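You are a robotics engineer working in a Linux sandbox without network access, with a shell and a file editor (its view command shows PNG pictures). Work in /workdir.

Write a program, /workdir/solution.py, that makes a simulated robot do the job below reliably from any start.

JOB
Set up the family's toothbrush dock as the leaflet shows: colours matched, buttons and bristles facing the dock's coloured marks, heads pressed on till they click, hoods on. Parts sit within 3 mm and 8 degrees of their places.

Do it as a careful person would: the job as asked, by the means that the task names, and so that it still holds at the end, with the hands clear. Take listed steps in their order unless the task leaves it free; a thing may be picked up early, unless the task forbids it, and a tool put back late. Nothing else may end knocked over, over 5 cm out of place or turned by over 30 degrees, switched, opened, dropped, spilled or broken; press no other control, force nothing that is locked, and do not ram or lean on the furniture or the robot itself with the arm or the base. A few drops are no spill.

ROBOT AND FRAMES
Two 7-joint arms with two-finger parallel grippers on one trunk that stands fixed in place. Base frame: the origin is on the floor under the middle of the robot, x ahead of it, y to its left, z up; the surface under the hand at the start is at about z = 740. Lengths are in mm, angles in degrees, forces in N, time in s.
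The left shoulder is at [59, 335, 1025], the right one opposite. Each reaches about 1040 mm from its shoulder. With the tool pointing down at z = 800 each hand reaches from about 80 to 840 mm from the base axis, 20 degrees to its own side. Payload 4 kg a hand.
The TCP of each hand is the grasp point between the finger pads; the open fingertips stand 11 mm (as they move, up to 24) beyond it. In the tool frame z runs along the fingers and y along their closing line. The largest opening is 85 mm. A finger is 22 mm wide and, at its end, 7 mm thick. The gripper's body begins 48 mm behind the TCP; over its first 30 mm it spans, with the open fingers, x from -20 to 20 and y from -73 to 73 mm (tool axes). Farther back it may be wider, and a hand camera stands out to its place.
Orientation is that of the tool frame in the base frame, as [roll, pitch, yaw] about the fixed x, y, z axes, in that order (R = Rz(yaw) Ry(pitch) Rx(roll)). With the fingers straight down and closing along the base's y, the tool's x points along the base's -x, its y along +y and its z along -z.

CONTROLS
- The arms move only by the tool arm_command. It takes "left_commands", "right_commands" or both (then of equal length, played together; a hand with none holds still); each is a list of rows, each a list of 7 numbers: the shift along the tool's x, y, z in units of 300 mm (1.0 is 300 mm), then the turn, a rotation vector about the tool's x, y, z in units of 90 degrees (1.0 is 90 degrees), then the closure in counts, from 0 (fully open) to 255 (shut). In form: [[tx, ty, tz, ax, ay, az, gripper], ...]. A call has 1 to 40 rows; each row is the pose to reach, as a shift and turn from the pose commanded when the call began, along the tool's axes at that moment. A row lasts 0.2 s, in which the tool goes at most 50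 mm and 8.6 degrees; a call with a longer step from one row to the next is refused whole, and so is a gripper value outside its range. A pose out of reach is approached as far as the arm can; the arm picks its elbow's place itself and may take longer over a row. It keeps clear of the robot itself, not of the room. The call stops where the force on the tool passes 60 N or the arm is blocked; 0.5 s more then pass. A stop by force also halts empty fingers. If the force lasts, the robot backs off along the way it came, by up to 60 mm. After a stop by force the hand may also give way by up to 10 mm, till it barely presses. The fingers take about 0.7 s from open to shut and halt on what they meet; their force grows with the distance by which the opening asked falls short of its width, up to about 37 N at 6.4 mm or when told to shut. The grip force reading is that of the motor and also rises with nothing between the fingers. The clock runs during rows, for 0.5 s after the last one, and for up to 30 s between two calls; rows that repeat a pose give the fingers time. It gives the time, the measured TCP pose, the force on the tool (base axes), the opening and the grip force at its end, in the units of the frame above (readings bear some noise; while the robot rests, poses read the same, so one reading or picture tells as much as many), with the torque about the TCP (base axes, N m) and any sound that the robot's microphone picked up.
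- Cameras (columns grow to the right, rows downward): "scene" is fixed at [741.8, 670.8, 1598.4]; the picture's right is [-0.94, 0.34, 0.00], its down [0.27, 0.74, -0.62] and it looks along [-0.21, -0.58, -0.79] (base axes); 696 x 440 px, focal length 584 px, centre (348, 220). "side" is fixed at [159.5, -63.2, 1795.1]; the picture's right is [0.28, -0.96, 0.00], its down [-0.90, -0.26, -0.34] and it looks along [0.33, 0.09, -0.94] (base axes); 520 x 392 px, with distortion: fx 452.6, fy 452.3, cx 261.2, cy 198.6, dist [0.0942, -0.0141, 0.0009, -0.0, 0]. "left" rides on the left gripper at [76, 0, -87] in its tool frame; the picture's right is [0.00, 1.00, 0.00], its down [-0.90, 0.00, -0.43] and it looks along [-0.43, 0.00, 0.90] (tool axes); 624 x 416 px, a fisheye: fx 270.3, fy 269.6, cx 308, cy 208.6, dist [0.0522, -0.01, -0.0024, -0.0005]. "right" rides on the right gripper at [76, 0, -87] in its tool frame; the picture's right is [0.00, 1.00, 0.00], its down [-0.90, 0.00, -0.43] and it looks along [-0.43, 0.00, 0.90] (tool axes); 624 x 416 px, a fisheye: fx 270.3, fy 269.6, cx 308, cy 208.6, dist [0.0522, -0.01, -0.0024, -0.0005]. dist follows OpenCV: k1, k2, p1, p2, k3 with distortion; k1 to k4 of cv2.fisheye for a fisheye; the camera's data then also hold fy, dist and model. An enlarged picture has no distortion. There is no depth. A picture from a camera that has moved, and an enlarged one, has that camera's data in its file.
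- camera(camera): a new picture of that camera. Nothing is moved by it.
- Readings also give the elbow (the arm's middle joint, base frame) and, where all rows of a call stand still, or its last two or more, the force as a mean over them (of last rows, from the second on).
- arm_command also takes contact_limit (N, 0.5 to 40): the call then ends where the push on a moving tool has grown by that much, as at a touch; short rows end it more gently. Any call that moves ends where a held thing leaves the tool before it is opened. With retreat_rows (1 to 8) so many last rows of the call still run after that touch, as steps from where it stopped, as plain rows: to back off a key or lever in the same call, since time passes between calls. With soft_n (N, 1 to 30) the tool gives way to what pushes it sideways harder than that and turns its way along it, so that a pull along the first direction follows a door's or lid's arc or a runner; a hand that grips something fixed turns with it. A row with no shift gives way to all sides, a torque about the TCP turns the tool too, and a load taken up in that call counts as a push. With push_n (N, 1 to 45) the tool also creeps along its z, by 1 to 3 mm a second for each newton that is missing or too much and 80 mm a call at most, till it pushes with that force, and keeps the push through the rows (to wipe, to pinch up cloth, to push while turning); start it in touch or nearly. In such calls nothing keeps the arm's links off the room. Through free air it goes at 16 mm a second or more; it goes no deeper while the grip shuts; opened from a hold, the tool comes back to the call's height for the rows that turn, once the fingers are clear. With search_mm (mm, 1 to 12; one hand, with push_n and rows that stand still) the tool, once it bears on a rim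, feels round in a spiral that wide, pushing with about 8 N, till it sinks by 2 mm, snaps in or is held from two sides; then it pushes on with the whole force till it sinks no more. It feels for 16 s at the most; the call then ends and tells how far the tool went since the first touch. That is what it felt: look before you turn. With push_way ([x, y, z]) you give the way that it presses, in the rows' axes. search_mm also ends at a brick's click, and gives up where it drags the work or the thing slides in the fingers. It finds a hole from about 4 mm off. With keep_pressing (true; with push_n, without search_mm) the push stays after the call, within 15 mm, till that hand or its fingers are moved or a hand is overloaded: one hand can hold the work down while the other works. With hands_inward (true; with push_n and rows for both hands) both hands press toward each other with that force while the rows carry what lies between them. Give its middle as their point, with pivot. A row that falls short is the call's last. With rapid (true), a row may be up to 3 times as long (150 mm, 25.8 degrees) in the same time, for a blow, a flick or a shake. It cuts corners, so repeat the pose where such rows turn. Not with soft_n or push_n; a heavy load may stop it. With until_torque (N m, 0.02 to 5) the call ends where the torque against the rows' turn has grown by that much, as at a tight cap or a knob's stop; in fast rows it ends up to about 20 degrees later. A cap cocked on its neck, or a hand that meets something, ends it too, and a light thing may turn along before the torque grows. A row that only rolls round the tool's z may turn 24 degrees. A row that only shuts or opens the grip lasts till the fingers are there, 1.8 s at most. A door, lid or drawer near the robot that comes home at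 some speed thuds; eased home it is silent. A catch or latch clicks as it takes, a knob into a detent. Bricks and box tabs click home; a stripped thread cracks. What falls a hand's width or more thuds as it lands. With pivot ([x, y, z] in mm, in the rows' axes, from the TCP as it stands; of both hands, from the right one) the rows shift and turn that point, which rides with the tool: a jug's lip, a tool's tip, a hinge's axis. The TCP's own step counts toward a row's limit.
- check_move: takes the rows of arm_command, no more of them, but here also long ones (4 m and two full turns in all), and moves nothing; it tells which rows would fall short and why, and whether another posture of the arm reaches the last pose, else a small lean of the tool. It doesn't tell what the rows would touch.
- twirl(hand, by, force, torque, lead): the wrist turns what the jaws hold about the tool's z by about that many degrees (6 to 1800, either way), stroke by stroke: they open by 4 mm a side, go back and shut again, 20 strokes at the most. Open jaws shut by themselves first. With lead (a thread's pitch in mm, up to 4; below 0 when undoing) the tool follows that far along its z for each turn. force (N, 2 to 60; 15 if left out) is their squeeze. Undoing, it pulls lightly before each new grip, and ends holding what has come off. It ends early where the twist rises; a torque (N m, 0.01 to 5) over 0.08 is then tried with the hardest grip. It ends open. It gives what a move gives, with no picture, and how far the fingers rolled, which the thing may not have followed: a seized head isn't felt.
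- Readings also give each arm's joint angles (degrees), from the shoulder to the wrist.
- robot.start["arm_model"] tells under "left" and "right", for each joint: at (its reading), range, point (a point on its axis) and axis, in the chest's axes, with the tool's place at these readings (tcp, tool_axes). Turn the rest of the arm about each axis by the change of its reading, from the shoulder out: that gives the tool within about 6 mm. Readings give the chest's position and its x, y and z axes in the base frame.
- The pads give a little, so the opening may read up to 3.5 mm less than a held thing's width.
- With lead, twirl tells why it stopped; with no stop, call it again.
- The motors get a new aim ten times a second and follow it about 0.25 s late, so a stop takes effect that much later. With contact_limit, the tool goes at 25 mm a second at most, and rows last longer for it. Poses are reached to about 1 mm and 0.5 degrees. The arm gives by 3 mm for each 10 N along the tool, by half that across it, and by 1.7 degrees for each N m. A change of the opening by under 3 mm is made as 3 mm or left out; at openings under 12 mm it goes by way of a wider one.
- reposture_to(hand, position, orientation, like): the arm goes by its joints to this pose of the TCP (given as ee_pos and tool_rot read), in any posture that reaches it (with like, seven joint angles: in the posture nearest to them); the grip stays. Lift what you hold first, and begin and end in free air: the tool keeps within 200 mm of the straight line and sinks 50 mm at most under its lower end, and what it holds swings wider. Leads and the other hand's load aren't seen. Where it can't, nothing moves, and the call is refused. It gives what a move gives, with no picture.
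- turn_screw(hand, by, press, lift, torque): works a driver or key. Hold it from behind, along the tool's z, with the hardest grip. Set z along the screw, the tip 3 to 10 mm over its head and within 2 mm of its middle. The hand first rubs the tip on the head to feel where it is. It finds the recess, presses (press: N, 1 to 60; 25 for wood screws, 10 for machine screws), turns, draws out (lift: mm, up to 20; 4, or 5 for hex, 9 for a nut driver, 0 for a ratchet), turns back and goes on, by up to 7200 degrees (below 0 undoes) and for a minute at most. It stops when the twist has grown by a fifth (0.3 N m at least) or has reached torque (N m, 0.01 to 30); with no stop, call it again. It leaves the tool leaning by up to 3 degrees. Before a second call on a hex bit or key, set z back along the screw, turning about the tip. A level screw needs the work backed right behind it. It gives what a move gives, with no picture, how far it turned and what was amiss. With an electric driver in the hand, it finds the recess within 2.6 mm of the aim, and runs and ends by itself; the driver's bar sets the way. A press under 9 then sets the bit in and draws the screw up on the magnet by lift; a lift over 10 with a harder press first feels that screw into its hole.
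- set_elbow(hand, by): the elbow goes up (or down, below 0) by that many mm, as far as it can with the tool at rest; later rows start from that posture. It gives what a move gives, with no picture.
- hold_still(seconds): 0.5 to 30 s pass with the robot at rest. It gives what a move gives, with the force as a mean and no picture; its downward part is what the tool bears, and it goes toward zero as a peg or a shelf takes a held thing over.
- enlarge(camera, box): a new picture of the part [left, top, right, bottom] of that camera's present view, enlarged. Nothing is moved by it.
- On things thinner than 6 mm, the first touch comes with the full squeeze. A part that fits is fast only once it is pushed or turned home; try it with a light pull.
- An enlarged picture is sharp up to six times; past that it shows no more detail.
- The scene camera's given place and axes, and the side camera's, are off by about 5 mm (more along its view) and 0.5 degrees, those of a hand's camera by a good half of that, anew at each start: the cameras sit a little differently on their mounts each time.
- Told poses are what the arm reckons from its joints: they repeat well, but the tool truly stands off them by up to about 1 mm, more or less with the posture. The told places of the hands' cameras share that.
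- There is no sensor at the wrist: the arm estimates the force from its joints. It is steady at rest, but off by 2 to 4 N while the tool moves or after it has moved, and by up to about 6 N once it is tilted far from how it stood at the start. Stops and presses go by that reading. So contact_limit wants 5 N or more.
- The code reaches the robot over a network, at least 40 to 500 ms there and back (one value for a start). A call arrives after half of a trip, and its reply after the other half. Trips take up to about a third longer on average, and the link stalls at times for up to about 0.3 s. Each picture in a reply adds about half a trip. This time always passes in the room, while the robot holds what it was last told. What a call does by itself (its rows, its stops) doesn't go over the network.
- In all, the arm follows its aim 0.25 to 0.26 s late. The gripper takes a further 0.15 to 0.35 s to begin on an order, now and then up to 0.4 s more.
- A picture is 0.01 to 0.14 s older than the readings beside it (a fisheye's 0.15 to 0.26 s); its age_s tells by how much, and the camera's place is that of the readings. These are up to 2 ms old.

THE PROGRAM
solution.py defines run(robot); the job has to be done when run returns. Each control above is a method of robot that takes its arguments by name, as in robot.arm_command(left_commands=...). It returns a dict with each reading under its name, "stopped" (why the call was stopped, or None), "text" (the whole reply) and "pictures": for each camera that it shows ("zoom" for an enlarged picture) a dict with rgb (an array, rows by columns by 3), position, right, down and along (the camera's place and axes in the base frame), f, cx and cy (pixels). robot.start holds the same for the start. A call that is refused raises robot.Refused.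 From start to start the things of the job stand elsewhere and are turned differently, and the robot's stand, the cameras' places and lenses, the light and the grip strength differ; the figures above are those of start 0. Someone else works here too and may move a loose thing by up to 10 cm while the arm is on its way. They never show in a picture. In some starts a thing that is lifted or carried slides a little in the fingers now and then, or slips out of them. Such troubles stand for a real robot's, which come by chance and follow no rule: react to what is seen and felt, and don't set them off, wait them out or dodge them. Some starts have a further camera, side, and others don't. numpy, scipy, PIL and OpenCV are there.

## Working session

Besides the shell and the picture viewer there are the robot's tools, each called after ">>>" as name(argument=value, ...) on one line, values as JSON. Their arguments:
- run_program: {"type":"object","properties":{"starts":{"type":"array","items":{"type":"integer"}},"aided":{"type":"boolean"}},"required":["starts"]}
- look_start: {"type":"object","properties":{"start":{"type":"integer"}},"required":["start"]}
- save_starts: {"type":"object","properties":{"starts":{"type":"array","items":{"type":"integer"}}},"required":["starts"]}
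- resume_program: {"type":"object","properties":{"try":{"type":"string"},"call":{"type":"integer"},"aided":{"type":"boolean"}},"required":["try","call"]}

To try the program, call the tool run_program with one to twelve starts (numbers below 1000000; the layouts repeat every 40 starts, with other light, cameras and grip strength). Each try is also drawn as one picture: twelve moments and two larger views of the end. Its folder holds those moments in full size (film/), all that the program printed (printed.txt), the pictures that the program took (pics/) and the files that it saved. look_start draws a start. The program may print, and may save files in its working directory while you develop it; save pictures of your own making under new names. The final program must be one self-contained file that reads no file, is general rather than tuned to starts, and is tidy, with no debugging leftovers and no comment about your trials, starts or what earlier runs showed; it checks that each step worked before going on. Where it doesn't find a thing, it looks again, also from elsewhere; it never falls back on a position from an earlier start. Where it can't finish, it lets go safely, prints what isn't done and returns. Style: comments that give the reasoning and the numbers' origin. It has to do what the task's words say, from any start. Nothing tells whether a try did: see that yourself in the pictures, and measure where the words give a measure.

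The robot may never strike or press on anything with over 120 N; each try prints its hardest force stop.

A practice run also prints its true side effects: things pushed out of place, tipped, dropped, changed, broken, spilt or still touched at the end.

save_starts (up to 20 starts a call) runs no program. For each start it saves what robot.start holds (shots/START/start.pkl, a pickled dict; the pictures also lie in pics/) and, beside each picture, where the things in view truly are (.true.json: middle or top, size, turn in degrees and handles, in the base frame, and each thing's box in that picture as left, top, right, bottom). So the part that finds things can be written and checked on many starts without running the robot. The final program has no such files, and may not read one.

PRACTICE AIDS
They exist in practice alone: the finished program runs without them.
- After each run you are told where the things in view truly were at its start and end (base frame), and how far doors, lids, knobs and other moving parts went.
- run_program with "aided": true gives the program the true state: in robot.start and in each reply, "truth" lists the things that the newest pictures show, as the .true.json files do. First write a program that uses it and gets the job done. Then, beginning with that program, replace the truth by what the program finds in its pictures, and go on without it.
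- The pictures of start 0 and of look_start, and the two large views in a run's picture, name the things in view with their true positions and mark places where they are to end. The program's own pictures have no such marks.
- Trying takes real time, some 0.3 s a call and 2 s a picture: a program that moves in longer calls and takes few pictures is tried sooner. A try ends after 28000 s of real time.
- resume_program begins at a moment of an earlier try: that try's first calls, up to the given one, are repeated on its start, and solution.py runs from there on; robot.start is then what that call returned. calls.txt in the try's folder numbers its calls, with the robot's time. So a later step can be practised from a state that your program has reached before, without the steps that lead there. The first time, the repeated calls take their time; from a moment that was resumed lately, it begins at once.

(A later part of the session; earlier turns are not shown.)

>>> run_program(starts=[3520,3564,3606,3648,3692,3735,3779,3821,3863,3907,3950,3991])

```text
start 3520: the program ran to its end; ended at 1181 s after 667 calls; force stops 0; side effects: none; picture: runs/063_start3520/film.png
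truly, at the start (base frame, mm): toothbrush dock middle [569.0, 56.0, 757.0], turned -90.0 degrees; rinsing beaker middle [605.0, -204.0, 780.0], turned -8.0 degrees; teal toothbrush handle middle [608.0, 408.0, 825.0], turned -39.0 degrees; teal collar ring middle [430.0, 80.0, 744.0], turned 89.0 degrees; bristle hood middle [697.0, 112.0, 754.0], turned 159.0 degrees; pink toothbrush handle middle [473.0, 458.0, 825.0], turned -162.0 degrees; pink collar ring middle [431.0, 399.0, 744.0], turned 122.0 degrees; bristle hood middle [376.0, 62.0, 754.0], turned -71.0 degrees; yellow toothbrush handle middle [481.0, 201.0, 825.0], turned -47.0 degrees; yellow collar ring middle [426.0, 188.0, 744.0], turned 1.0 degrees; bristle hood middle [474.0, 23.0, 754.0], turned 162.0 degrees; red toothbrush handle middle [528.0, 354.0, 825.0], turned -134.0 degrees; red collar ring middle [455.0, -33.0, 744.0], turned 20.0 degrees; bristle hood middle [403.0, 120.0, 754.0], turned 55.0 degrees; toothbrush head middle [490.0, -211.0, 793.0], turned -109.0 degrees; toothbrush head middle [474.0, -258.0, 793.0], turned -109.0 degrees
truly, at the end (base frame, mm): toothbrush dock middle [569.0, 56.0, 757.0], turned -90.0 degrees; rinsing beaker middle [569.0, -62.0, 802.0], turned -99.0 degrees; teal toothbrush handle middle [570.0, 190.0, 833.0], turned -90.0 degrees; teal collar ring middle [570.0, 190.0, 893.0], turned -2.0 degrees; bristle hood middle [566.0, 131.0, 961.0], turned 92.0 degrees; pink toothbrush handle middle [570.0, 131.0, 833.0], turned -90.0 degrees; pink collar ring middle [570.0, 131.0, 893.0], turned 32.0 degrees; bristle hood middle [566.0, 191.0, 961.0], turned -90.0 degrees; yellow toothbrush handle middle [570.0, 71.0, 833.0], turned -90.0 degrees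; yellow collar ring middle [570.0, 71.0, 893.0], turned -14.0 degrees; bristle hood middle [565.0, 11.0, 961.0], turned -89.0 degrees; red toothbrush handle middle [569.0, 11.0, 833.0], turned -90.0 degrees; red collar ring middle [570.0, 11.0, 893.0], turned -70.0 degrees; bristle hood middle [566.0, 71.0, 961.0], turned -90.0 degrees; toothbrush head middle [567.0, 131.0, 935.0], turned -89.0 degrees; toothbrush head middle [567.0, 190.0, 935.0], turned -91.0 degrees
Setback: the yellow collar ring isn't where it was.
The dock is set up.

start 3564: the program ran to its end; ended at 1331 s after 625 calls; force stops 0; side effects: none; picture: runs/063_start3564/film.png
truly, at the start (base frame, mm): toothbrush dock middle [607.0, 119.0, 757.0], turned -89.0 degrees; rinsing beaker middle [742.0, 115.0, 780.0], turned 44.0 degrees; teal toothbrush handle middle [682.0, 335.0, 825.0], turned -91.0 degrees; teal collar ring middle [388.0, -77.0, 744.0], turned -152.0 degrees; bristle hood middle [522.0, 77.0, 754.0], turned 18.0 degrees; pink toothbrush handle middle [635.0, 444.0, 825.0], turned -147.0 degrees; pink collar ring middle [404.0, 210.0, 744.0], turned -67.0 degrees; bristle hood middle [693.0, -58.0, 754.0], turned 172.0 degrees; yellow toothbrush handle middle [473.0, 267.0, 825.0], turned -43.0 degrees; yellow collar ring middle [475.0, -22.0, 744.0], turned 15.0 degrees; bristle hood middle [655.0, -160.0, 754.0], turned -19.0 degrees; red toothbrush handle middle [570.0, 350.0, 825.0], turned -112.0 degrees; red collar ring middle [530.0, 141.0, 744.0], turned 39.0 degrees; bristle hood middle [601.0, -171.0, 754.0], turned 34.0 degrees; toothbrush head middle [518.0, -147.0, 793.0], turned -104.0 degrees; toothbrush head middle [506.0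, -196.0, 793.0], turned -104.0 degrees
truly, at the end (base frame, mm): toothbrush dock middle [607.0, 118.0, 757.0], turned -89.0 degrees; rinsing beaker middle [608.0, 0.0, 802.0], turned -47.0 degrees; teal toothbrush handle middle [605.0, 254.0, 833.0], turned -89.0 degrees; teal collar ring middle [605.0, 254.0, 893.0], turned -107.0 degrees; bristle hood middle [601.0, 193.0, 961.0], turned 90.0 degrees; pink toothbrush handle middle [606.0, 194.0, 833.0], turned -89.0 degrees; pink collar ring middle [606.0, 193.0, 893.0], turned -153.0 degrees; bristle hood middle [601.0, 253.0, 961.0], turned -88.0 degrees; yellow toothbrush handle middle [607.0, 133.0, 833.0], turned -89.0 degrees; yellow collar ring middle [607.0, 133.0, 893.0], turned -74.0 degrees; bristle hood middle [602.0, 133.0, 961.0], turned -88.0 degrees; red toothbrush handle middle [608.0, 74.0, 833.0], turned -89.0 degrees; red collar ring middle [607.0, 74.0, 893.0], turned 23.0 degrees; bristle hood middle [603.0, 73.0, 961.0], turned 89.0 degrees; toothbrush head middle [604.0, 133.0, 935.0], turned -88.0 degrees; toothbrush head middle [603.0, 194.0, 935.0], turned -91.0 degrees
The dock is set up.

start 3606: the program ran to its end; ended at 1440 s after 702 calls; force stops 0; side effects: none; picture: runs/063_start3606/film.png
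truly, at the start (base frame, mm): toothbrush dock middle [881.0, 132.0, 757.0], turned -12.0 degrees; rinsing beaker middle [638.0, -3.0, 780.0], turned 167.0 degrees; teal toothbrush handle middle [760.0, 392.0, 825.0], turned -90.0 degrees; teal collar ring middle [654.0, 297.0, 744.0], turned 104.0 degrees; bristle hood middle [524.0, 155.0, 754.0], turned -127.0 degrees; pink toothbrush handle middle [640.0, 525.0, 825.0], turned -156.0 degrees; pink collar ring middle [467.0, 286.0, 744.0], turned 162.0 degrees; bristle hood middle [528.0, -15.0, 754.0], turned -113.0 degrees; yellow toothbrush handle middle [647.0, 352.0, 825.0], turned -6.0 degrees; yellow collar ring middle [612.0, 449.0, 744.0], turned 93.0 degrees; bristle hood middle [512.0, 207.0, 754.0], turned 37.0 degrees; red toothbrush handle middle [480.0, 371.0, 825.0], turned -138.0 degrees; red collar ring middle [696.0, 282.0, 744.0], turned -143.0 degrees; bristle hood middle [637.0, -255.0, 754.0], turned -28.0 degrees; toothbrush head middle [539.0, -107.0, 793.0], turned -93.0 degrees; toothbrush head middle [536.0, -157.0, 793.0], turned -93.0 degrees
truly, at the end (base frame, mm): toothbrush dock middle [881.0, 132.0, 757.0], turned -12.0 degrees; rinsing beaker middle [997.0, 107.0, 802.0], turned -131.0 degrees; teal toothbrush handle middle [749.0, 161.0, 833.0], turned -12.0 degrees; teal collar ring middle [749.0, 161.0, 893.0], turned 22.0 degrees; bristle hood middle [866.0, 131.0, 961.0], turned 167.0 degrees; pink toothbrush handle middle [808.0, 148.0, 833.0], turned -12.0 degrees; pink collar ring middle [808.0, 148.0, 893.0], turned 75.0 degrees; bristle hood middle [925.0, 118.0, 961.0], turned -14.0 degrees; yellow toothbrush handle middle [866.0, 135.0, 833.0], turned -13.0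 degrees; yellow collar ring middle [866.0, 136.0, 893.0], turned 140.0 degrees; bristle hood middle [807.0, 143.0, 961.0], turned -11.0 degrees; red toothbrush handle middle [925.0, 122.0, 833.0], turned -12.0 degrees; red collar ring middle [925.0, 122.0, 893.0], turned -110.0 degrees; bristle hood middle [748.0, 157.0, 961.0], turned -11.0 degrees; toothbrush head middle [748.0, 158.0, 935.0], turned -11.0 degrees; toothbrush head middle [807.0, 145.0, 935.0], turned -11.0 degrees
Setback: the teal collar ring isn't where it was.
The dock is set up.

start 3648: the program ran to its end; ended at 1312 s after 728 calls; force stops 0; side effects: none; picture: runs/063_start3648/film.png
truly, at the start (base frame, mm): toothbrush dock middle [624.0, -47.0, 757.0], turned -91.0 degrees; rinsing beaker middle [538.0, -502.0, 780.0], turned 140.0 degrees; teal toothbrush handle middle [657.0, 277.0, 825.0], turned -63.0 degrees; teal collar ring middle [622.0, 226.0, 744.0], turned -23.0 degrees; bristle hood middle [396.0, -286.0, 754.0], turned -22.0 degrees; pink toothbrush handle middle [334.0, 310.0, 825.0], turned -110.0 degrees; pink collar ring middle [496.0, 58.0, 744.0], turned -43.0 degrees; bristle hood middle [506.0, -53.0, 754.0], turned 108.0 degrees; yellow toothbrush handle middle [632.0, 185.0, 825.0], turned -6.0 degrees; yellow collar ring middle [368.0, 360.0, 744.0], turned 67.0 degrees; bristle hood middle [391.0, -31.0, 754.0], turned 70.0 degrees; red toothbrush handle middle [518.0, 250.0, 825.0], turned -126.0 degrees; red collar ring middle [463.0, -49.0, 744.0], turned 27.0 degrees; bristle hood middle [317.0, -200.0, 754.0], turned -89.0 degrees; toothbrush head middle [467.0, -198.0, 793.0], turned -88.0 degrees; toothbrush head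 middle [469.0, -248.0, 793.0], turned -88.0 degrees
truly, at the end (base frame, mm): toothbrush dock middle [624.0, -47.0, 757.0], turned -91.0 degrees; rinsing beaker middle [621.0, -165.0, 802.0], turned 50.0 degrees; teal toothbrush handle middle [626.0, 88.0, 833.0], turned -92.0 degrees; teal collar ring middle [626.0, 88.0, 893.0], turned -115.0 degrees; bristle hood middle [621.0, 89.0, 961.0], turned 89.0 degrees; pink toothbrush handle middle [625.0, 28.0, 833.0], turned -92.0 degrees; pink collar ring middle [625.0, 28.0, 893.0], turned 22.0 degrees; bristle hood middle [621.0, 28.0, 961.0], turned 90.0 degrees; yellow toothbrush handle middle [624.0, -32.0, 833.0], turned -91.0 degrees; yellow collar ring middle [625.0, -32.0, 893.0], turned -96.0 degrees; bristle hood middle [620.0, -32.0, 961.0], turned 89.0 degrees; red toothbrush handle middle [623.0, -92.0, 833.0], turned -91.0 degrees; red collar ring middle [623.0, -92.0, 893.0], turned 26.0 degrees; bristle hood middle [619.0, -92.0, 961.0], turned 89.0 degrees; toothbrush head middle [620.0, -92.0, 935.0], turned -91.0 degrees; toothbrush head middle [623.0, 88.0, 935.0], turned -92.0 degrees
Setback: the pink collar ring slipped out of the fingers.
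Setback: the hood isn't where it was.
The dock is set up.

start 3692: the program ran to its end; ended at 1332 s after 626 calls; force stops 0; side effects: none; picture: runs/063_start3692/film.png
truly, at the start (base frame, mm): toothbrush dock middle [635.0, -98.0, 757.0], turned -81.0 degrees; rinsing beaker middle [777.0, -36.0, 780.0], turned 178.0 degrees; teal toothbrush handle middle [793.0, 166.0, 825.0], turned -37.0 degrees; teal collar ring middle [529.0, -35.0, 744.0], turned 45.0 degrees; bristle hood middle [633.0, 107.0, 754.0], turned 102.0 degrees; pink toothbrush handle middle [603.0, 246.0, 825.0], turned -93.0 degrees; pink collar ring middle [493.0, 285.0, 744.0], turned 57.0 degrees; bristle hood middle [524.0, 115.0, 754.0], turned -54.0 degrees; yellow toothbrush handle middle [698.0, 132.0, 825.0], turned -18.0 degrees; yellow collar ring middle [531.0, -99.0, 744.0], turned -31.0 degrees; bristle hood middle [407.0, -138.0, 754.0], turned 175.0 degrees; red toothbrush handle middle [643.0, 151.0, 825.0], turned -94.0 degrees; red collar ring middle [508.0, 21.0, 744.0], turned -27.0 degrees; bristle hood middle [447.0, -1.0, 754.0], turned -42.0 degrees; toothbrush head middle [428.0, -281.0, 793.0], turned -70.0 degrees; toothbrush head middle [445.0, -328.0, 793.0], turned -70.0 degrees
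truly, at the end (base frame, mm): toothbrush dock middle [635.0, -98.0, 757.0], turned -81.0 degrees; rinsing beaker middle [654.0, -214.0, 802.0], turned 113.0 degrees; teal toothbrush handle middle [613.0, 35.0, 833.0], turned -81.0 degrees; teal collar ring middle [612.0, 36.0, 893.0], turned 114.0 degrees; bristle hood middle [629.0, -83.0, 961.0], turned 100.0 degrees; pink toothbrush handle middle [623.0, -24.0, 833.0], turned -81.0 degrees; pink collar ring middle [623.0, -24.0, 893.0], turned -69.0 degrees; bristle hood middle [608.0, 34.0, 961.0], turned -82.0 degrees; yellow toothbrush handle middle [633.0, -83.0, 833.0], turned -80.0 degrees; yellow collar ring middle [633.0, -83.0, 893.0], turned -111.0 degrees; bristle hood middle [638.0, -143.0, 961.0], turned 100.0 degrees; red toothbrush handle middle [642.0, -142.0, 833.0], turned -81.0 degrees; red collar ring middle [642.0, -143.0, 893.0], turned -108.0 degrees; bristle hood middle [618.0, -25.0, 961.0], turned -79.0 degrees; toothbrush head middle [639.0, -143.0, 935.0], turned -81.0 degrees; toothbrush head middle [630.0, -83.0, 935.0], turned -81.0 degrees
The dock is set up.

start 3735: the program ran to its end; ended at 1297 s after 635 calls; force stops 0; side effects: none; picture: runs/063_start3735/film.png
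truly, at the start (base frame, mm): toothbrush dock middle [639.0, 136.0, 757.0], turned -94.0 degrees; rinsing beaker middle [681.0, -111.0, 780.0], turned 47.0 degrees; teal toothbrush handle middle [626.0, 489.0, 825.0], turned -50.0 degrees; teal collar ring middle [454.0, 66.0, 744.0], turned 110.0 degrees; bristle hood middle [378.0, 281.0, 754.0], turned 27.0 degrees; pink toothbrush handle middle [427.0, 388.0, 825.0], turned -150.0 degrees; pink collar ring middle [355.0, 14.0, 744.0], turned 39.0 degrees; bristle hood middle [488.0, 173.0, 754.0], turned -127.0 degrees; yellow toothbrush handle middle [518.0, 331.0, 825.0], turned -7.0 degrees; yellow collar ring middle [553.0, 51.0, 744.0], turned -162.0 degrees; bristle hood middle [523.0, 241.0, 754.0], turned 144.0 degrees; red toothbrush handle middle [432.0, 268.0, 825.0], turned -98.0 degrees; red collar ring middle [406.0, 206.0, 744.0], turned -148.0 degrees; bristle hood middle [392.0, -107.0, 754.0], turned -114.0 degrees; toothbrush head middle [563.0, -137.0, 793.0], turned -115.0 degrees; toothbrush head middle [542.0, -183.0, 793.0], turned -115.0 degrees
truly, at the end (base frame, mm): toothbrush dock middle [639.0, 136.0, 757.0], turned -94.0 degrees; rinsing beaker middle [631.0, 18.0, 802.0], turned -16.0 degrees; teal toothbrush handle middle [648.0, 270.0, 833.0], turned -94.0 degrees; teal collar ring middle [648.0, 270.0, 893.0], turned 17.0 degrees; bristle hood middle [644.0, 270.0, 961.0], turned -94.0 degrees; pink toothbrush handle middle [645.0, 211.0, 833.0], turned -94.0 degrees; pink collar ring middle [645.0, 211.0, 893.0], turned -54.0 degrees; bristle hood middle [640.0, 211.0, 961.0], turned 88.0 degrees; yellow toothbrush handle middle [641.0, 150.0, 833.0], turned -95.0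 degrees; yellow collar ring middle [640.0, 150.0, 893.0], turned -179.0 degrees; bristle hood middle [636.0, 150.0, 961.0], turned 87.0 degrees; red toothbrush handle middle [636.0, 90.0, 833.0], turned -93.0 degrees; red collar ring middle [636.0, 90.0, 893.0], turned 119.0 degrees; bristle hood middle [632.0, 90.0, 961.0], turned -93.0 degrees; toothbrush head middle [642.0, 211.0, 935.0], turned -93.0 degrees; toothbrush head middle [634.0, 91.0, 935.0], turned -93.0 degrees
The dock is set up.

start 3779: the program ran to its end; ended at 1520 s after 833 calls; force stops 0; side effects: none; picture: runs/063_start3779/film.png
truly, at the start (base frame, mm): toothbrush dock middle [805.0, 35.0, 757.0], turned -176.0 degrees; rinsing beaker middle [667.0, -113.0, 780.0], turned -32.0 degrees; teal toothbrush handle middle [676.0, 415.0, 825.0], turned -56.0 degrees; teal collar ring middle [636.0, -279.0, 744.0], turned -5.0 degrees; bristle hood middle [587.0, -319.0, 754.0], turned -14.0 degrees; pink toothbrush handle middle [475.0, 313.0, 825.0], turned -155.0 degrees; pink collar ring middle [582.0, 30.0, 744.0], turned -19.0 degrees; bristle hood middle [512.0, -127.0, 754.0], turned -142.0 degrees; yellow toothbrush handle middle [591.0, 169.0, 825.0], turned -27.0 degrees; yellow collar ring middle [700.0, 290.0, 744.0], turned -79.0 degrees; bristle hood middle [591.0, -248.0, 754.0], turned 162.0 degrees; red toothbrush handle middle [716.0, 161.0, 825.0], turned -67.0 degrees; red collar ring middle [474.0, 246.0, 744.0], turned -30.0 degrees; bristle hood middle [814.0, -232.0, 754.0], turned 144.0 degrees; toothbrush head middle [753.0, -217.0, 793.0], turned -104.0 degrees; toothbrush head middle [742.0, -265.0, 793.0], turned -104.0 degrees
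truly, at the end (base frame, mm): toothbrush dock middle [805.0, 35.0, 757.0], turned -176.0 degrees; rinsing beaker middle [687.0, 27.0, 802.0], turned -72.0 degrees; teal toothbrush handle middle [940.0, 44.0, 833.0], turned -176.0 degrees; teal collar ring middle [939.0, 44.0, 893.0], turned 15.0 degrees; bristle hood middle [760.0, 37.0, 961.0], turned -176.0 degrees; pink toothbrush handle middle [880.0, 40.0, 833.0], turned -173.0 degrees; pink collar ring middle [880.0, 40.0, 893.0], turned 43.0 degrees; bristle hood middle [819.0, 41.0, 961.0], turned 5.0 degrees; yellow toothbrush handle middle [820.0, 36.0, 833.0], turned -176.0 degrees; yellow collar ring middle [820.0, 36.0, 893.0], turned -151.0 degrees; bristle hood middle [940.0, 48.0, 961.0], turned -176.0 degrees; red toothbrush handle middle [760.0, 32.0, 833.0], turned -176.0 degrees; red collar ring middle [760.0, 32.0, 893.0], turned 35.0 degrees; bristle hood middle [880.0, 45.0, 962.0], turned -174.0 degrees; toothbrush head middle [760.0, 35.0, 935.0], turned -175.0 degrees; toothbrush head middle [819.0, 39.0, 935.0], turned -175.0 degrees
Setback: the yellow handle slipped out of the fingers.
Setback: the yellow handle slipped out of the fingers.
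Setback: the yellow handle isn't where it was.
The dock is set up.

start 3821: the program ran to its end; ended at 2233 s after 1160 calls; force stops 0; side effects: none; picture: runs/063_start3821/film.png
truly, at the start (base frame, mm): toothbrush dock middle [764.0, 54.0, 757.0], turned 7.0 degrees; rinsing beaker middle [650.0, -73.0, 780.0], turned 22.0 degrees; teal toothbrush handle middle [816.0, 252.0, 825.0], turned -38.0 degrees; teal collar ring middle [521.0, 2.0, 744.0], turned -49.0 degrees; bristle hood middle [540.0, -531.0, 754.0], turned 120.0 degrees; pink toothbrush handle middle [587.0, 288.0, 825.0], turned -147.0 degrees; pink collar ring middle [679.0, 197.0, 744.0], turned 111.0 degrees; bristle hood middle [588.0, -226.0, 754.0], turned 151.0 degrees; yellow toothbrush handle middle [720.0, 149.0, 825.0], turned -24.0 degrees; yellow collar ring middle [470.0, -10.0, 744.0], turned 44.0 degrees; bristle hood middle [735.0, -123.0, 754.0], turned 44.0 degrees; red toothbrush handle middle [599.0, 187.0, 825.0], turned -105.0 degrees; red collar ring middle [473.0, -274.0, 744.0], turned -137.0 degrees; bristle hood middle [698.0, -205.0, 754.0], turned 35.0 degrees; toothbrush head middle [661.0, -324.0, 793.0], turned -117.0 degrees; toothbrush head middle [638.0, -369.0, 793.0], turned -117.0 degrees
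truly, at the end (base frame, mm): toothbrush dock middle [764.0, 54.0, 757.0], turned 7.0 degrees; rinsing beaker middle [881.0, 68.0, 802.0], turned -17.0 degrees; teal toothbrush handle middle [630.0, 38.0, 833.0], turned 7.0 degrees; teal collar ring middle [630.0, 38.0, 893.0], turned -102.0 degrees; bristle hood middle [631.0, 33.0, 961.0], turned -173.0 degrees; pink toothbrush handle middle [689.0, 45.0, 833.0], turned 6.0 degrees; pink collar ring middle [690.0, 45.0, 893.0], turned 69.0 degrees; bristle hood middle [809.0, 54.0, 961.0], turned -172.0 degrees; yellow toothbrush handle middle [749.0, 52.0, 833.0], turned 6.0 degrees; yellow collar ring middle [749.0, 52.0, 893.0], turned 110.0 degrees; bristle hood middle [750.0, 47.0, 961.0], turned 8.0 degrees; red toothbrush handle middle [809.0, 59.0, 833.0], turned 7.0 degrees; red collar ring middle [808.0, 58.0, 893.0], turned -171.0 degrees; bristle hood middle [690.0, 40.0, 961.0], turned 8.0 degrees; toothbrush head middle [630.0, 35.0, 935.0], turned 7.0 degrees; toothbrush head middle [690.0, 42.0, 935.0], turned 8.0 degrees
Setback: the pink handle slipped out of the fingers.
Setback: the red collar ring isn't where it was.
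Setback: the pink collar ring slipped out of the fingers.
Setback: the red collar ring slipped out of the fingers.
Setback: the fingers didn't close well on the pink collar ring.
Setback: the fingers didn't close well on the red collar ring.
Setback: the pink collar ring isn't where it was.
Setback: the pink collar ring slipped out of the fingers.
The dock is set up.

start 3863: the program ran to its end; ended at 1250 s after 610 calls; force stops 0; side effects: none; picture: runs/063_start3863/film.png
truly, at the start (base frame, mm): toothbrush dock middle [447.0, -168.0, 757.0], turned 89.0 degrees; rinsing beaker middle [668.0, -15.0, 780.0], turned -168.0 degrees; teal toothbrush handle middle [754.0, 227.0, 825.0], turned -52.0 degrees; teal collar ring middle [601.0, 49.0, 744.0], turned 20.0 degrees; bristle hood middle [598.0, -249.0, 754.0], turned -98.0 degrees; pink toothbrush handle middle [581.0, 295.0, 825.0], turned -154.0 degrees; pink collar ring middle [499.0, 137.0, 744.0], turned -139.0 degrees; bristle hood middle [818.0, -250.0, 754.0], turned 41.0 degrees; yellow toothbrush handle middle [794.0, 153.0, 825.0], turned -2.0 degrees; yellow collar ring middle [684.0, 74.0, 744.0], turned -144.0 degrees; bristle hood middle [549.0, -258.0, 754.0], turned -123.0 degrees; red toothbrush handle middle [433.0, 163.0, 825.0], turned -98.0 degrees; red collar ring middle [469.0, 34.0, 744.0], turned -133.0 degrees; bristle hood middle [492.0, -391.0, 754.0], turned 8.0 degrees; toothbrush head middle [609.0, -324.0, 793.0], turned -82.0 degrees; toothbrush head middle [616.0, -374.0, 793.0], turned -82.0 degrees
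truly, at the end (base frame, mm): toothbrush dock middle [447.0, -168.0, 757.0], turned 89.0 degrees; rinsing beaker middle [449.0, -51.0, 802.0], turned -79.0 degrees; teal toothbrush handle middle [444.0, -303.0, 833.0], turned 89.0 degrees; teal collar ring middle [444.0, -303.0, 893.0], turned 110.0 degrees; bristle hood middle [451.0, -182.0, 961.0], turned -91.0 degrees; pink toothbrush handle middle [445.0, -243.0, 833.0], turned 88.0 degrees; pink collar ring middle [446.0, -243.0, 893.0], turned -51.0 degrees; bristle hood middle [453.0, -123.0, 961.0], turned 89.0 degrees; yellow toothbrush handle middle [446.0, -183.0, 833.0], turned 89.0 degrees; yellow collar ring middle [446.0, -182.0, 893.0], turned 125.0 degrees; bristle hood middle [450.0, -243.0, 961.0], turned -91.0 degrees; red toothbrush handle middle [448.0, -123.0, 833.0], turned 88.0 degrees; red collar ring middle [448.0, -123.0, 893.0], turned -44.0 degrees; bristle hood middle [448.0, -303.0, 961.0], turned 89.0 degrees; toothbrush head middle [446.0, -303.0, 935.0], turned 88.0 degrees; toothbrush head middle [448.0, -243.0, 935.0], turned 89.0 degrees
The dock is set up.

start 3907: the program ran to its end; ended at 1384 s after 672 calls; force stops 0; side effects: none; picture: runs/063_start3907/film.png
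truly, at the start (base frame, mm): toothbrush dock middle [696.0, 153.0, 757.0], turned 169.0 degrees; rinsing beaker middle [407.0, -23.0, 780.0], turned 176.0 degrees; teal toothbrush handle middle [591.0, 442.0, 825.0], turned -75.0 degrees; teal collar ring middle [550.0, -49.0, 744.0], turned -43.0 degrees; bristle hood middle [631.0, -70.0, 754.0], turned -140.0 degrees; pink toothbrush handle middle [432.0, 444.0, 825.0], turned -116.0 degrees; pink collar ring middle [412.0, 163.0, 744.0], turned 87.0 degrees; bristle hood middle [428.0, 268.0, 754.0], turned 73.0 degrees; yellow toothbrush handle middle [641.0, 353.0, 825.0], turned -8.0 degrees; yellow collar ring middle [560.0, 351.0, 744.0], turned 62.0 degrees; bristle hood middle [692.0, -194.0, 754.0], turned 154.0 degrees; red toothbrush handle middle [474.0, 324.0, 825.0], turned -66.0 degrees; red collar ring middle [404.0, -164.0, 744.0], turned 66.0 degrees; bristle hood middle [489.0, 32.0, 754.0], turned 124.0 degrees; toothbrush head middle [527.0, -125.0, 793.0], turned -115.0 degrees; toothbrush head middle [506.0, -171.0, 793.0], turned -115.0 degrees
truly, at the end (base frame, mm): toothbrush dock middle [696.0, 153.0, 757.0], turned 169.0 degrees; rinsing beaker middle [580.0, 176.0, 802.0], turned 109.0 degrees; teal toothbrush handle middle [829.0, 126.0, 833.0], turned 169.0 degrees; teal collar ring middle [829.0, 126.0, 893.0], turned 52.0 degrees; bristle hood middle [771.0, 143.0, 961.0], turned 169.0 degrees; pink toothbrush handle middle [770.0, 138.0, 833.0], turned 169.0 degrees; pink collar ring middle [769.0, 138.0, 893.0], turned -179.0 degrees; bristle hood middle [830.0, 131.0, 961.0], turned -11.0 degrees; yellow toothbrush handle middle [711.0, 150.0, 833.0], turned 168.0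 degrees; yellow collar ring middle [711.0, 150.0, 893.0], turned 93.0 degrees; bristle hood middle [653.0, 166.0, 961.0], turned 168.0 degrees; red toothbrush handle middle [652.0, 162.0, 833.0], turned 169.0 degrees; red collar ring middle [653.0, 162.0, 893.0], turned 108.0 degrees; bristle hood middle [712.0, 154.0, 961.0], turned 170.0 degrees; toothbrush head middle [770.0, 141.0, 935.0], turned 169.0 degrees; toothbrush head middle [653.0, 165.0, 935.0], turned 169.0 degrees
Setback: the yellow collar ring isn't where it was.
The dock is set up.

start 3950: the program ran to its end; ended at 1206 s after 656 calls; force stops 0; side effects: none; picture: runs/063_start3950/film.png
truly, at the start (base frame, mm): toothbrush dock middle [635.0, -18.0, 757.0], turned 98.0 degrees; rinsing beaker middle [675.0, -475.0, 780.0], turned 127.0 degrees; teal toothbrush handle middle [776.0, 268.0, 825.0], turned -99.0 degrees; teal collar ring middle [445.0, -132.0, 744.0], turned 120.0 degrees; bristle hood middle [643.0, -272.0, 754.0], turned 13.0 degrees; pink toothbrush handle middle [658.0, 279.0, 825.0], turned -106.0 degrees; pink collar ring middle [419.0, 40.0, 744.0], turned 43.0 degrees; bristle hood middle [399.0, -339.0, 754.0], turned 141.0 degrees; yellow toothbrush handle middle [627.0, 196.0, 825.0], turned -15.0 degrees; yellow collar ring middle [496.0, 312.0, 744.0], turned 178.0 degrees; bristle hood middle [476.0, -85.0, 754.0], turned 178.0 degrees; red toothbrush handle middle [513.0, 155.0, 825.0], turned -77.0 degrees; red collar ring middle [529.0, -217.0, 744.0], turned -141.0 degrees; bristle hood middle [553.0, -255.0, 754.0], turned -85.0 degrees; toothbrush head middle [476.0, -350.0, 793.0], turned -53.0 degrees; toothbrush head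 middle [506.0, -390.0, 793.0], turned -53.0 degrees
truly, at the end (base frame, mm): toothbrush dock middle [635.0, -18.0, 757.0], turned 98.0 degrees; rinsing beaker middle [618.0, 99.0, 802.0], turned 105.0 degrees; teal toothbrush handle middle [653.0, -152.0, 833.0], turned 98.0 degrees; teal collar ring middle [653.0, -151.0, 893.0], turned -38.0 degrees; bristle hood middle [641.0, -32.0, 961.0], turned -83.0 degrees; pink toothbrush handle middle [645.0, -92.0, 833.0], turned 98.0 degrees; pink collar ring middle [645.0, -92.0, 893.0], turned -83.0 degrees; bristle hood middle [657.0, -151.0, 961.0], turned -82.0 degrees; yellow toothbrush handle middle [637.0, -33.0, 833.0], turned 98.0 degrees; yellow collar ring middle [637.0, -33.0, 893.0], turned 37.0 degrees; bristle hood middle [633.0, 27.0, 961.0], turned -82.0 degrees; red toothbrush handle middle [628.0, 27.0, 833.0], turned 98.0 degrees; red collar ring middle [629.0, 27.0, 893.0], turned 167.0 degrees; bristle hood middle [650.0, -91.0, 961.0], turned -81.0 degrees; toothbrush head middle [656.0, -151.0, 935.0], turned 98.0 degrees; toothbrush head middle [648.0, -92.0, 935.0], turned 99.0 degrees
The dock is set up.

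start 3991: the program ran to its end; ended at 1246 s after 650 calls; force stops 0; side effects: none; picture: runs/063_start3991/film.png
truly, at the start (base frame, mm): toothbrush dock middle [523.0, 149.0, 757.0], turned 123.0 degrees; rinsing beaker middle [624.0, -257.0, 780.0], turned 66.0 degrees; teal toothbrush handle middle [692.0, 424.0, 825.0], turned -106.0 degrees; teal collar ring middle [684.0, 321.0, 744.0], turned 32.0 degrees; bristle hood middle [449.0, 407.0, 754.0], turned -90.0 degrees; pink toothbrush handle middle [367.0, 421.0, 825.0], turned -123.0 degrees; pink collar ring middle [728.0, 45.0, 744.0], turned -24.0 degrees; bristle hood middle [422.0, -139.0, 754.0], turned 92.0 degrees; yellow toothbrush handle middle [616.0, 402.0, 825.0], turned -55.0 degrees; yellow collar ring middle [358.0, 129.0, 744.0], turned -104.0 degrees; bristle hood middle [736.0, -5.0, 754.0], turned -92.0 degrees; red toothbrush handle middle [455.0, 351.0, 825.0], turned -132.0 degrees; red collar ring middle [370.0, 309.0, 744.0], turned -13.0 degrees; bristle hood middle [364.0, -221.0, 754.0], turned 15.0 degrees; toothbrush head middle [527.0, -57.0, 793.0], turned -100.0 degrees; toothbrush head middle [518.0, -106.0, 793.0], turned -100.0 degrees
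truly, at the end (base frame, mm): toothbrush dock middle [523.0, 149.0, 757.0], turned 123.0 degrees; rinsing beaker middle [459.0, 249.0, 802.0], turned 159.0 degrees; teal toothbrush handle middle [596.0, 35.0, 833.0], turned 124.0 degrees; teal collar ring middle [596.0, 36.0, 893.0], turned -54.0 degrees; bristle hood middle [568.0, 88.0, 961.0], turned 122.0 degrees; pink toothbrush handle middle [564.0, 86.0, 833.0], turned 123.0 degrees; pink collar ring middle [564.0, 86.0, 893.0], turned 99.0 degrees; bristle hood middle [600.0, 38.0, 961.0], turned 123.0 degrees; yellow toothbrush handle middle [531.0, 136.0, 833.0], turned 123.0 degrees; yellow collar ring middle [531.0, 136.0, 893.0], turned -162.0 degrees; bristle hood middle [503.0, 188.0, 961.0], turned -58.0 degrees; red toothbrush handle middle [499.0, 186.0, 833.0], turned 122.0 degrees; red collar ring middle [499.0, 187.0, 893.0], turned 155.0 degrees; bristle hood middle [535.0, 139.0, 961.0], turned 123.0 degrees; toothbrush head middle [599.0, 37.0, 935.0], turned 122.0 degrees; toothbrush head middle [566.0, 87.0, 935.0], turned 122.0 degrees
Setback: no place to look from.
The dock is set up.
```

```bash
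cd /workdir && md5sum solution.py bak/solution_063.py runs/063_start3991/solution.py && cat > dev/meas63.py <<'EOF'
import numpy as np
# dock | beaker | handles teal,pink,yellow,red (x y yaw) | rings (x y) | hoods (x y yaw) | the two listed heads (x y yaw)
R="""3520|569 56 -90|569 -62|570 190 -90 570 131 -90 570 71 -90 569 11 -90|570 190 570 131 570 71 570 11|566 131 92 566 191 -90 565 11 -89 566 71 -90|567 131 -89 567 190 -91
3564|607 118 -89|608 0|605 254 -89 606 194 -89 607 133 -89 608 74 -89|605 254 606 193 607 133 607 74|601 193 90 601 253 -88 602 133 -88 603 73 89|604 133 -88 603 194 -91
3606|881 132 -12|997 107|749 161 -12 808 148 -12 866 135 -13 925 122 -12|749 161 808 148 866 136 925 122|866 131 167 925 118 -14 807 143 -11 748 157 -11|748 158 -11 807 145 -11
3648|624 -47 -91|621 -165|626 88 -92 625 28 -92 624 -32 -91 623 -92 -91|626 88 625 28 625 -32 623 -92|621 89 89 621 28 90 620 -32 89 619 -92 89|620 -92 -91 623 88 -92
3692|635 -98 -81|654 -214|613 35 -81 623 -24 -81 633 -83 -80 642 -142 -81|612 36 623 -24 633 -83 642 -143|629 -83 100 608 34 -82 638 -143 100 618 -25 -79|639 -143 -81 630 -83 -81
3735|639 136 -94|631 18|648 270 -94 645 211 -94 641 150 -95 636 90 -93|648 270 645 211 640 150 636 90|644 270 -94 640 211 88 636 150 87 632 90 -93|642 211 -93 634 91 -93
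3779|805 35 -176|687 27|940 44 -176 880 40 -173 820 36 -176 760 32 -176|939 44 880 40 820 36 760 32|760 37 -176 819 41 5 940 48 -176 880 45 -174|760 35 -175 819 39 -175
3821|764 54 7|881 68|630 38 7 689 45 6 749 52 6 809 59 7|630 38 690 45 749 52 808 58|631 33 -173 809 54 -172 750 47 8 690 40 8|630 35 7 690 42 8
3863|447 -168 89|449 -51|444 -303 89 445 -243 88 446 -183 89 448 -123 88|444 -303 446 -243 446 -182 448 -123|451 -182 -91 453 -123 89 450 -243 -91 448 -303 89|446 -303 88 448 -243 89
3907|696 153 169|580 176|829 126 169 770 138 169 711 150 168 652 162 169|829 126 769 138 711 150 653 162|771 143 169 830 131 -11 653 166 168 712 154 170|770 141 169 653 165 169
3950|635 -18 98|618 99|653 -152 98 645 -92 98 637 -33 98 628 27 98|653 -151 645 -92 637 -33 629 27|641 -32 -83 657 -151 -82 633 27 -82 650 -91 -81|656 -151 98 648 -92 99
3991|523 149 123|459 249|596 35 124 564 86 123 531 136 123 499 186 122|596 36 564 86 531 136 499 187|568 88 122 600 38 123 503 188 -58 535 139 123|599 37 122 566 87 122"""
X=np.array([-135,-75,-15,45.])
for line in R.split('\n'):
    n,*f=line.split('|'); d,b,h,r,o,e=[np.array(v.split(),float) for v in f]
    a=np.radians(d[2]); loc=lambda p:(p-d[:2])@np.array([[np.cos(a),-np.sin(a)],[np.sin(a),np.cos(a)]])
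    h,r,o,e=h.reshape(-1,3),r.reshape(-1,2),o.reshape(-1,3),e.reshape(-1,3)
    near=lambda p,y:np.hypot(np.abs(loc(p)[:,:1]-X).min(1),loc(p)[:,1]-y)
    off=[np.hypot(*(loc(b)-(118,0))),*np.hypot(loc(h[:,:2])[:,0]-X,loc(h[:,:2])[:,1]),*np.hypot(loc(r)[:,0]-X,loc(r)[:,1]),*near(o[:,:2],-4.8),*near(e[:,:2],-2.7)]
    w=lambda v,p:np.abs((v-d[2]+p/2)%p-p/2)
    print(n,'max off %.1f mm'%max(off),'max turn %.0f deg'%max(*w(h[:,2],360),*w(e[:,2],360),*w(o[:,2],180)),'hoods on',len(set(np.abs(loc(o[:,:2])[:,:1]-X).argmin(1))))
EOF
python3 dev/meas63.py
```

```text
829df17dd5c1fc915823327fac8a20dd  solution.py
829df17dd5c1fc915823327fac8a20dd  bak/solution_063.py
829df17dd5c1fc915823327fac8a20dd  runs/063_start3991/solution.py
3520 max off 1.8 mm max turn 2 deg hoods on 4
3564 max off 1.3 mm max turn 2 deg hoods on 4
3606 max off 1.6 mm max turn 2 deg hoods on 4
3648 max off 1.1 mm max turn 1 deg hoods on 4
3692 max off 2.0 mm max turn 2 deg hoods on 4
3735 max off 1.7 mm max turn 2 deg hoods on 4
3779 max off 1.4 mm max turn 3 deg hoods on 4
3821 max off 1.6 mm max turn 1 deg hoods on 4
3863 max off 1.4 mm max turn 1 deg hoods on 4
3907 max off 1.3 mm max turn 1 deg hoods on 4
3950 max off 1.5 mm max turn 1 deg hoods on 4
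3991 max off 1.4 mm max turn 1 deg hoods on 4
```

View /workdir/runs/063_start3821/film.png

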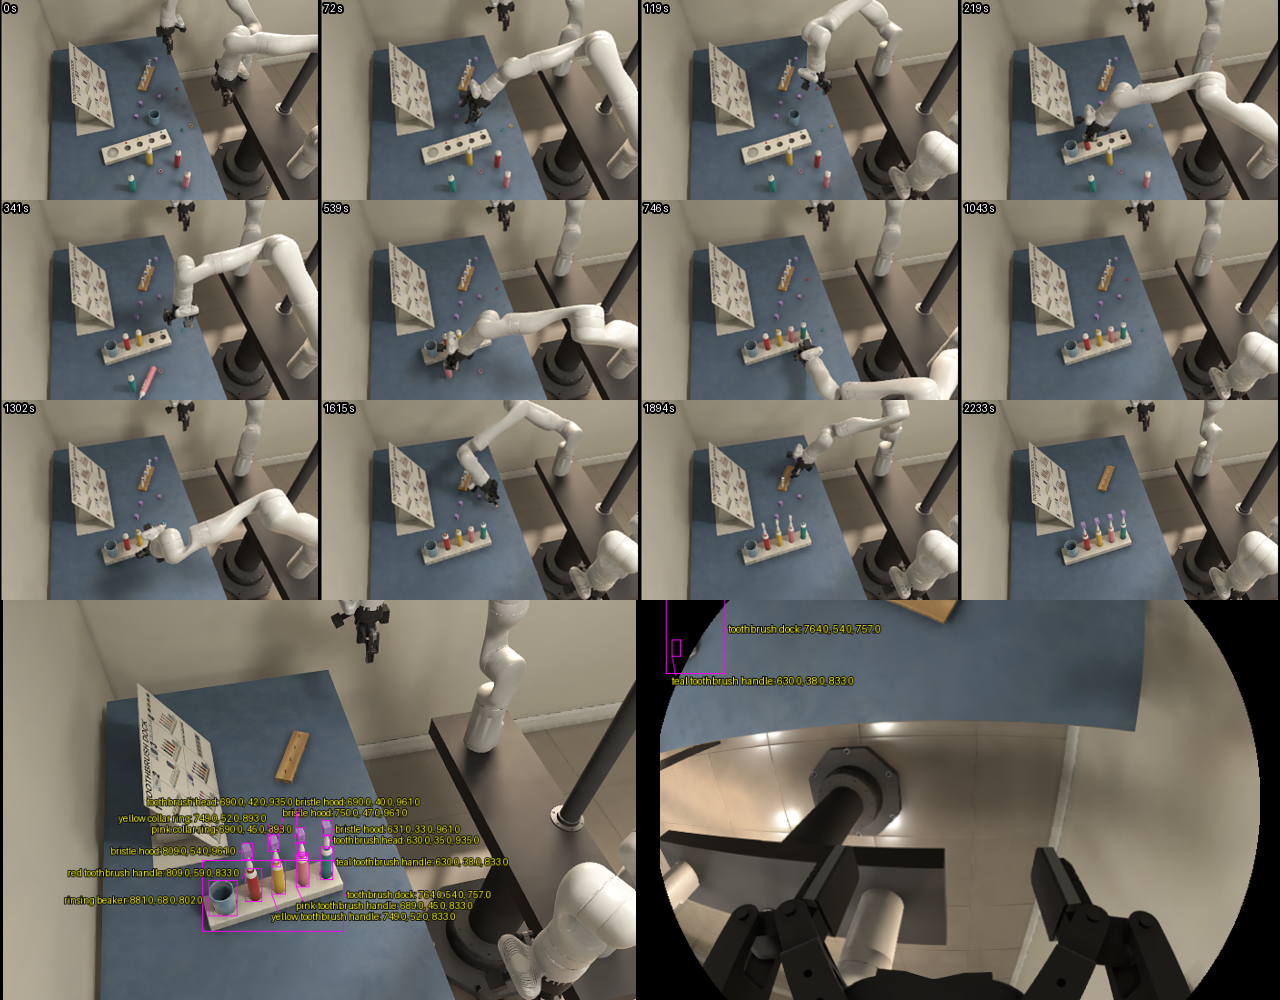

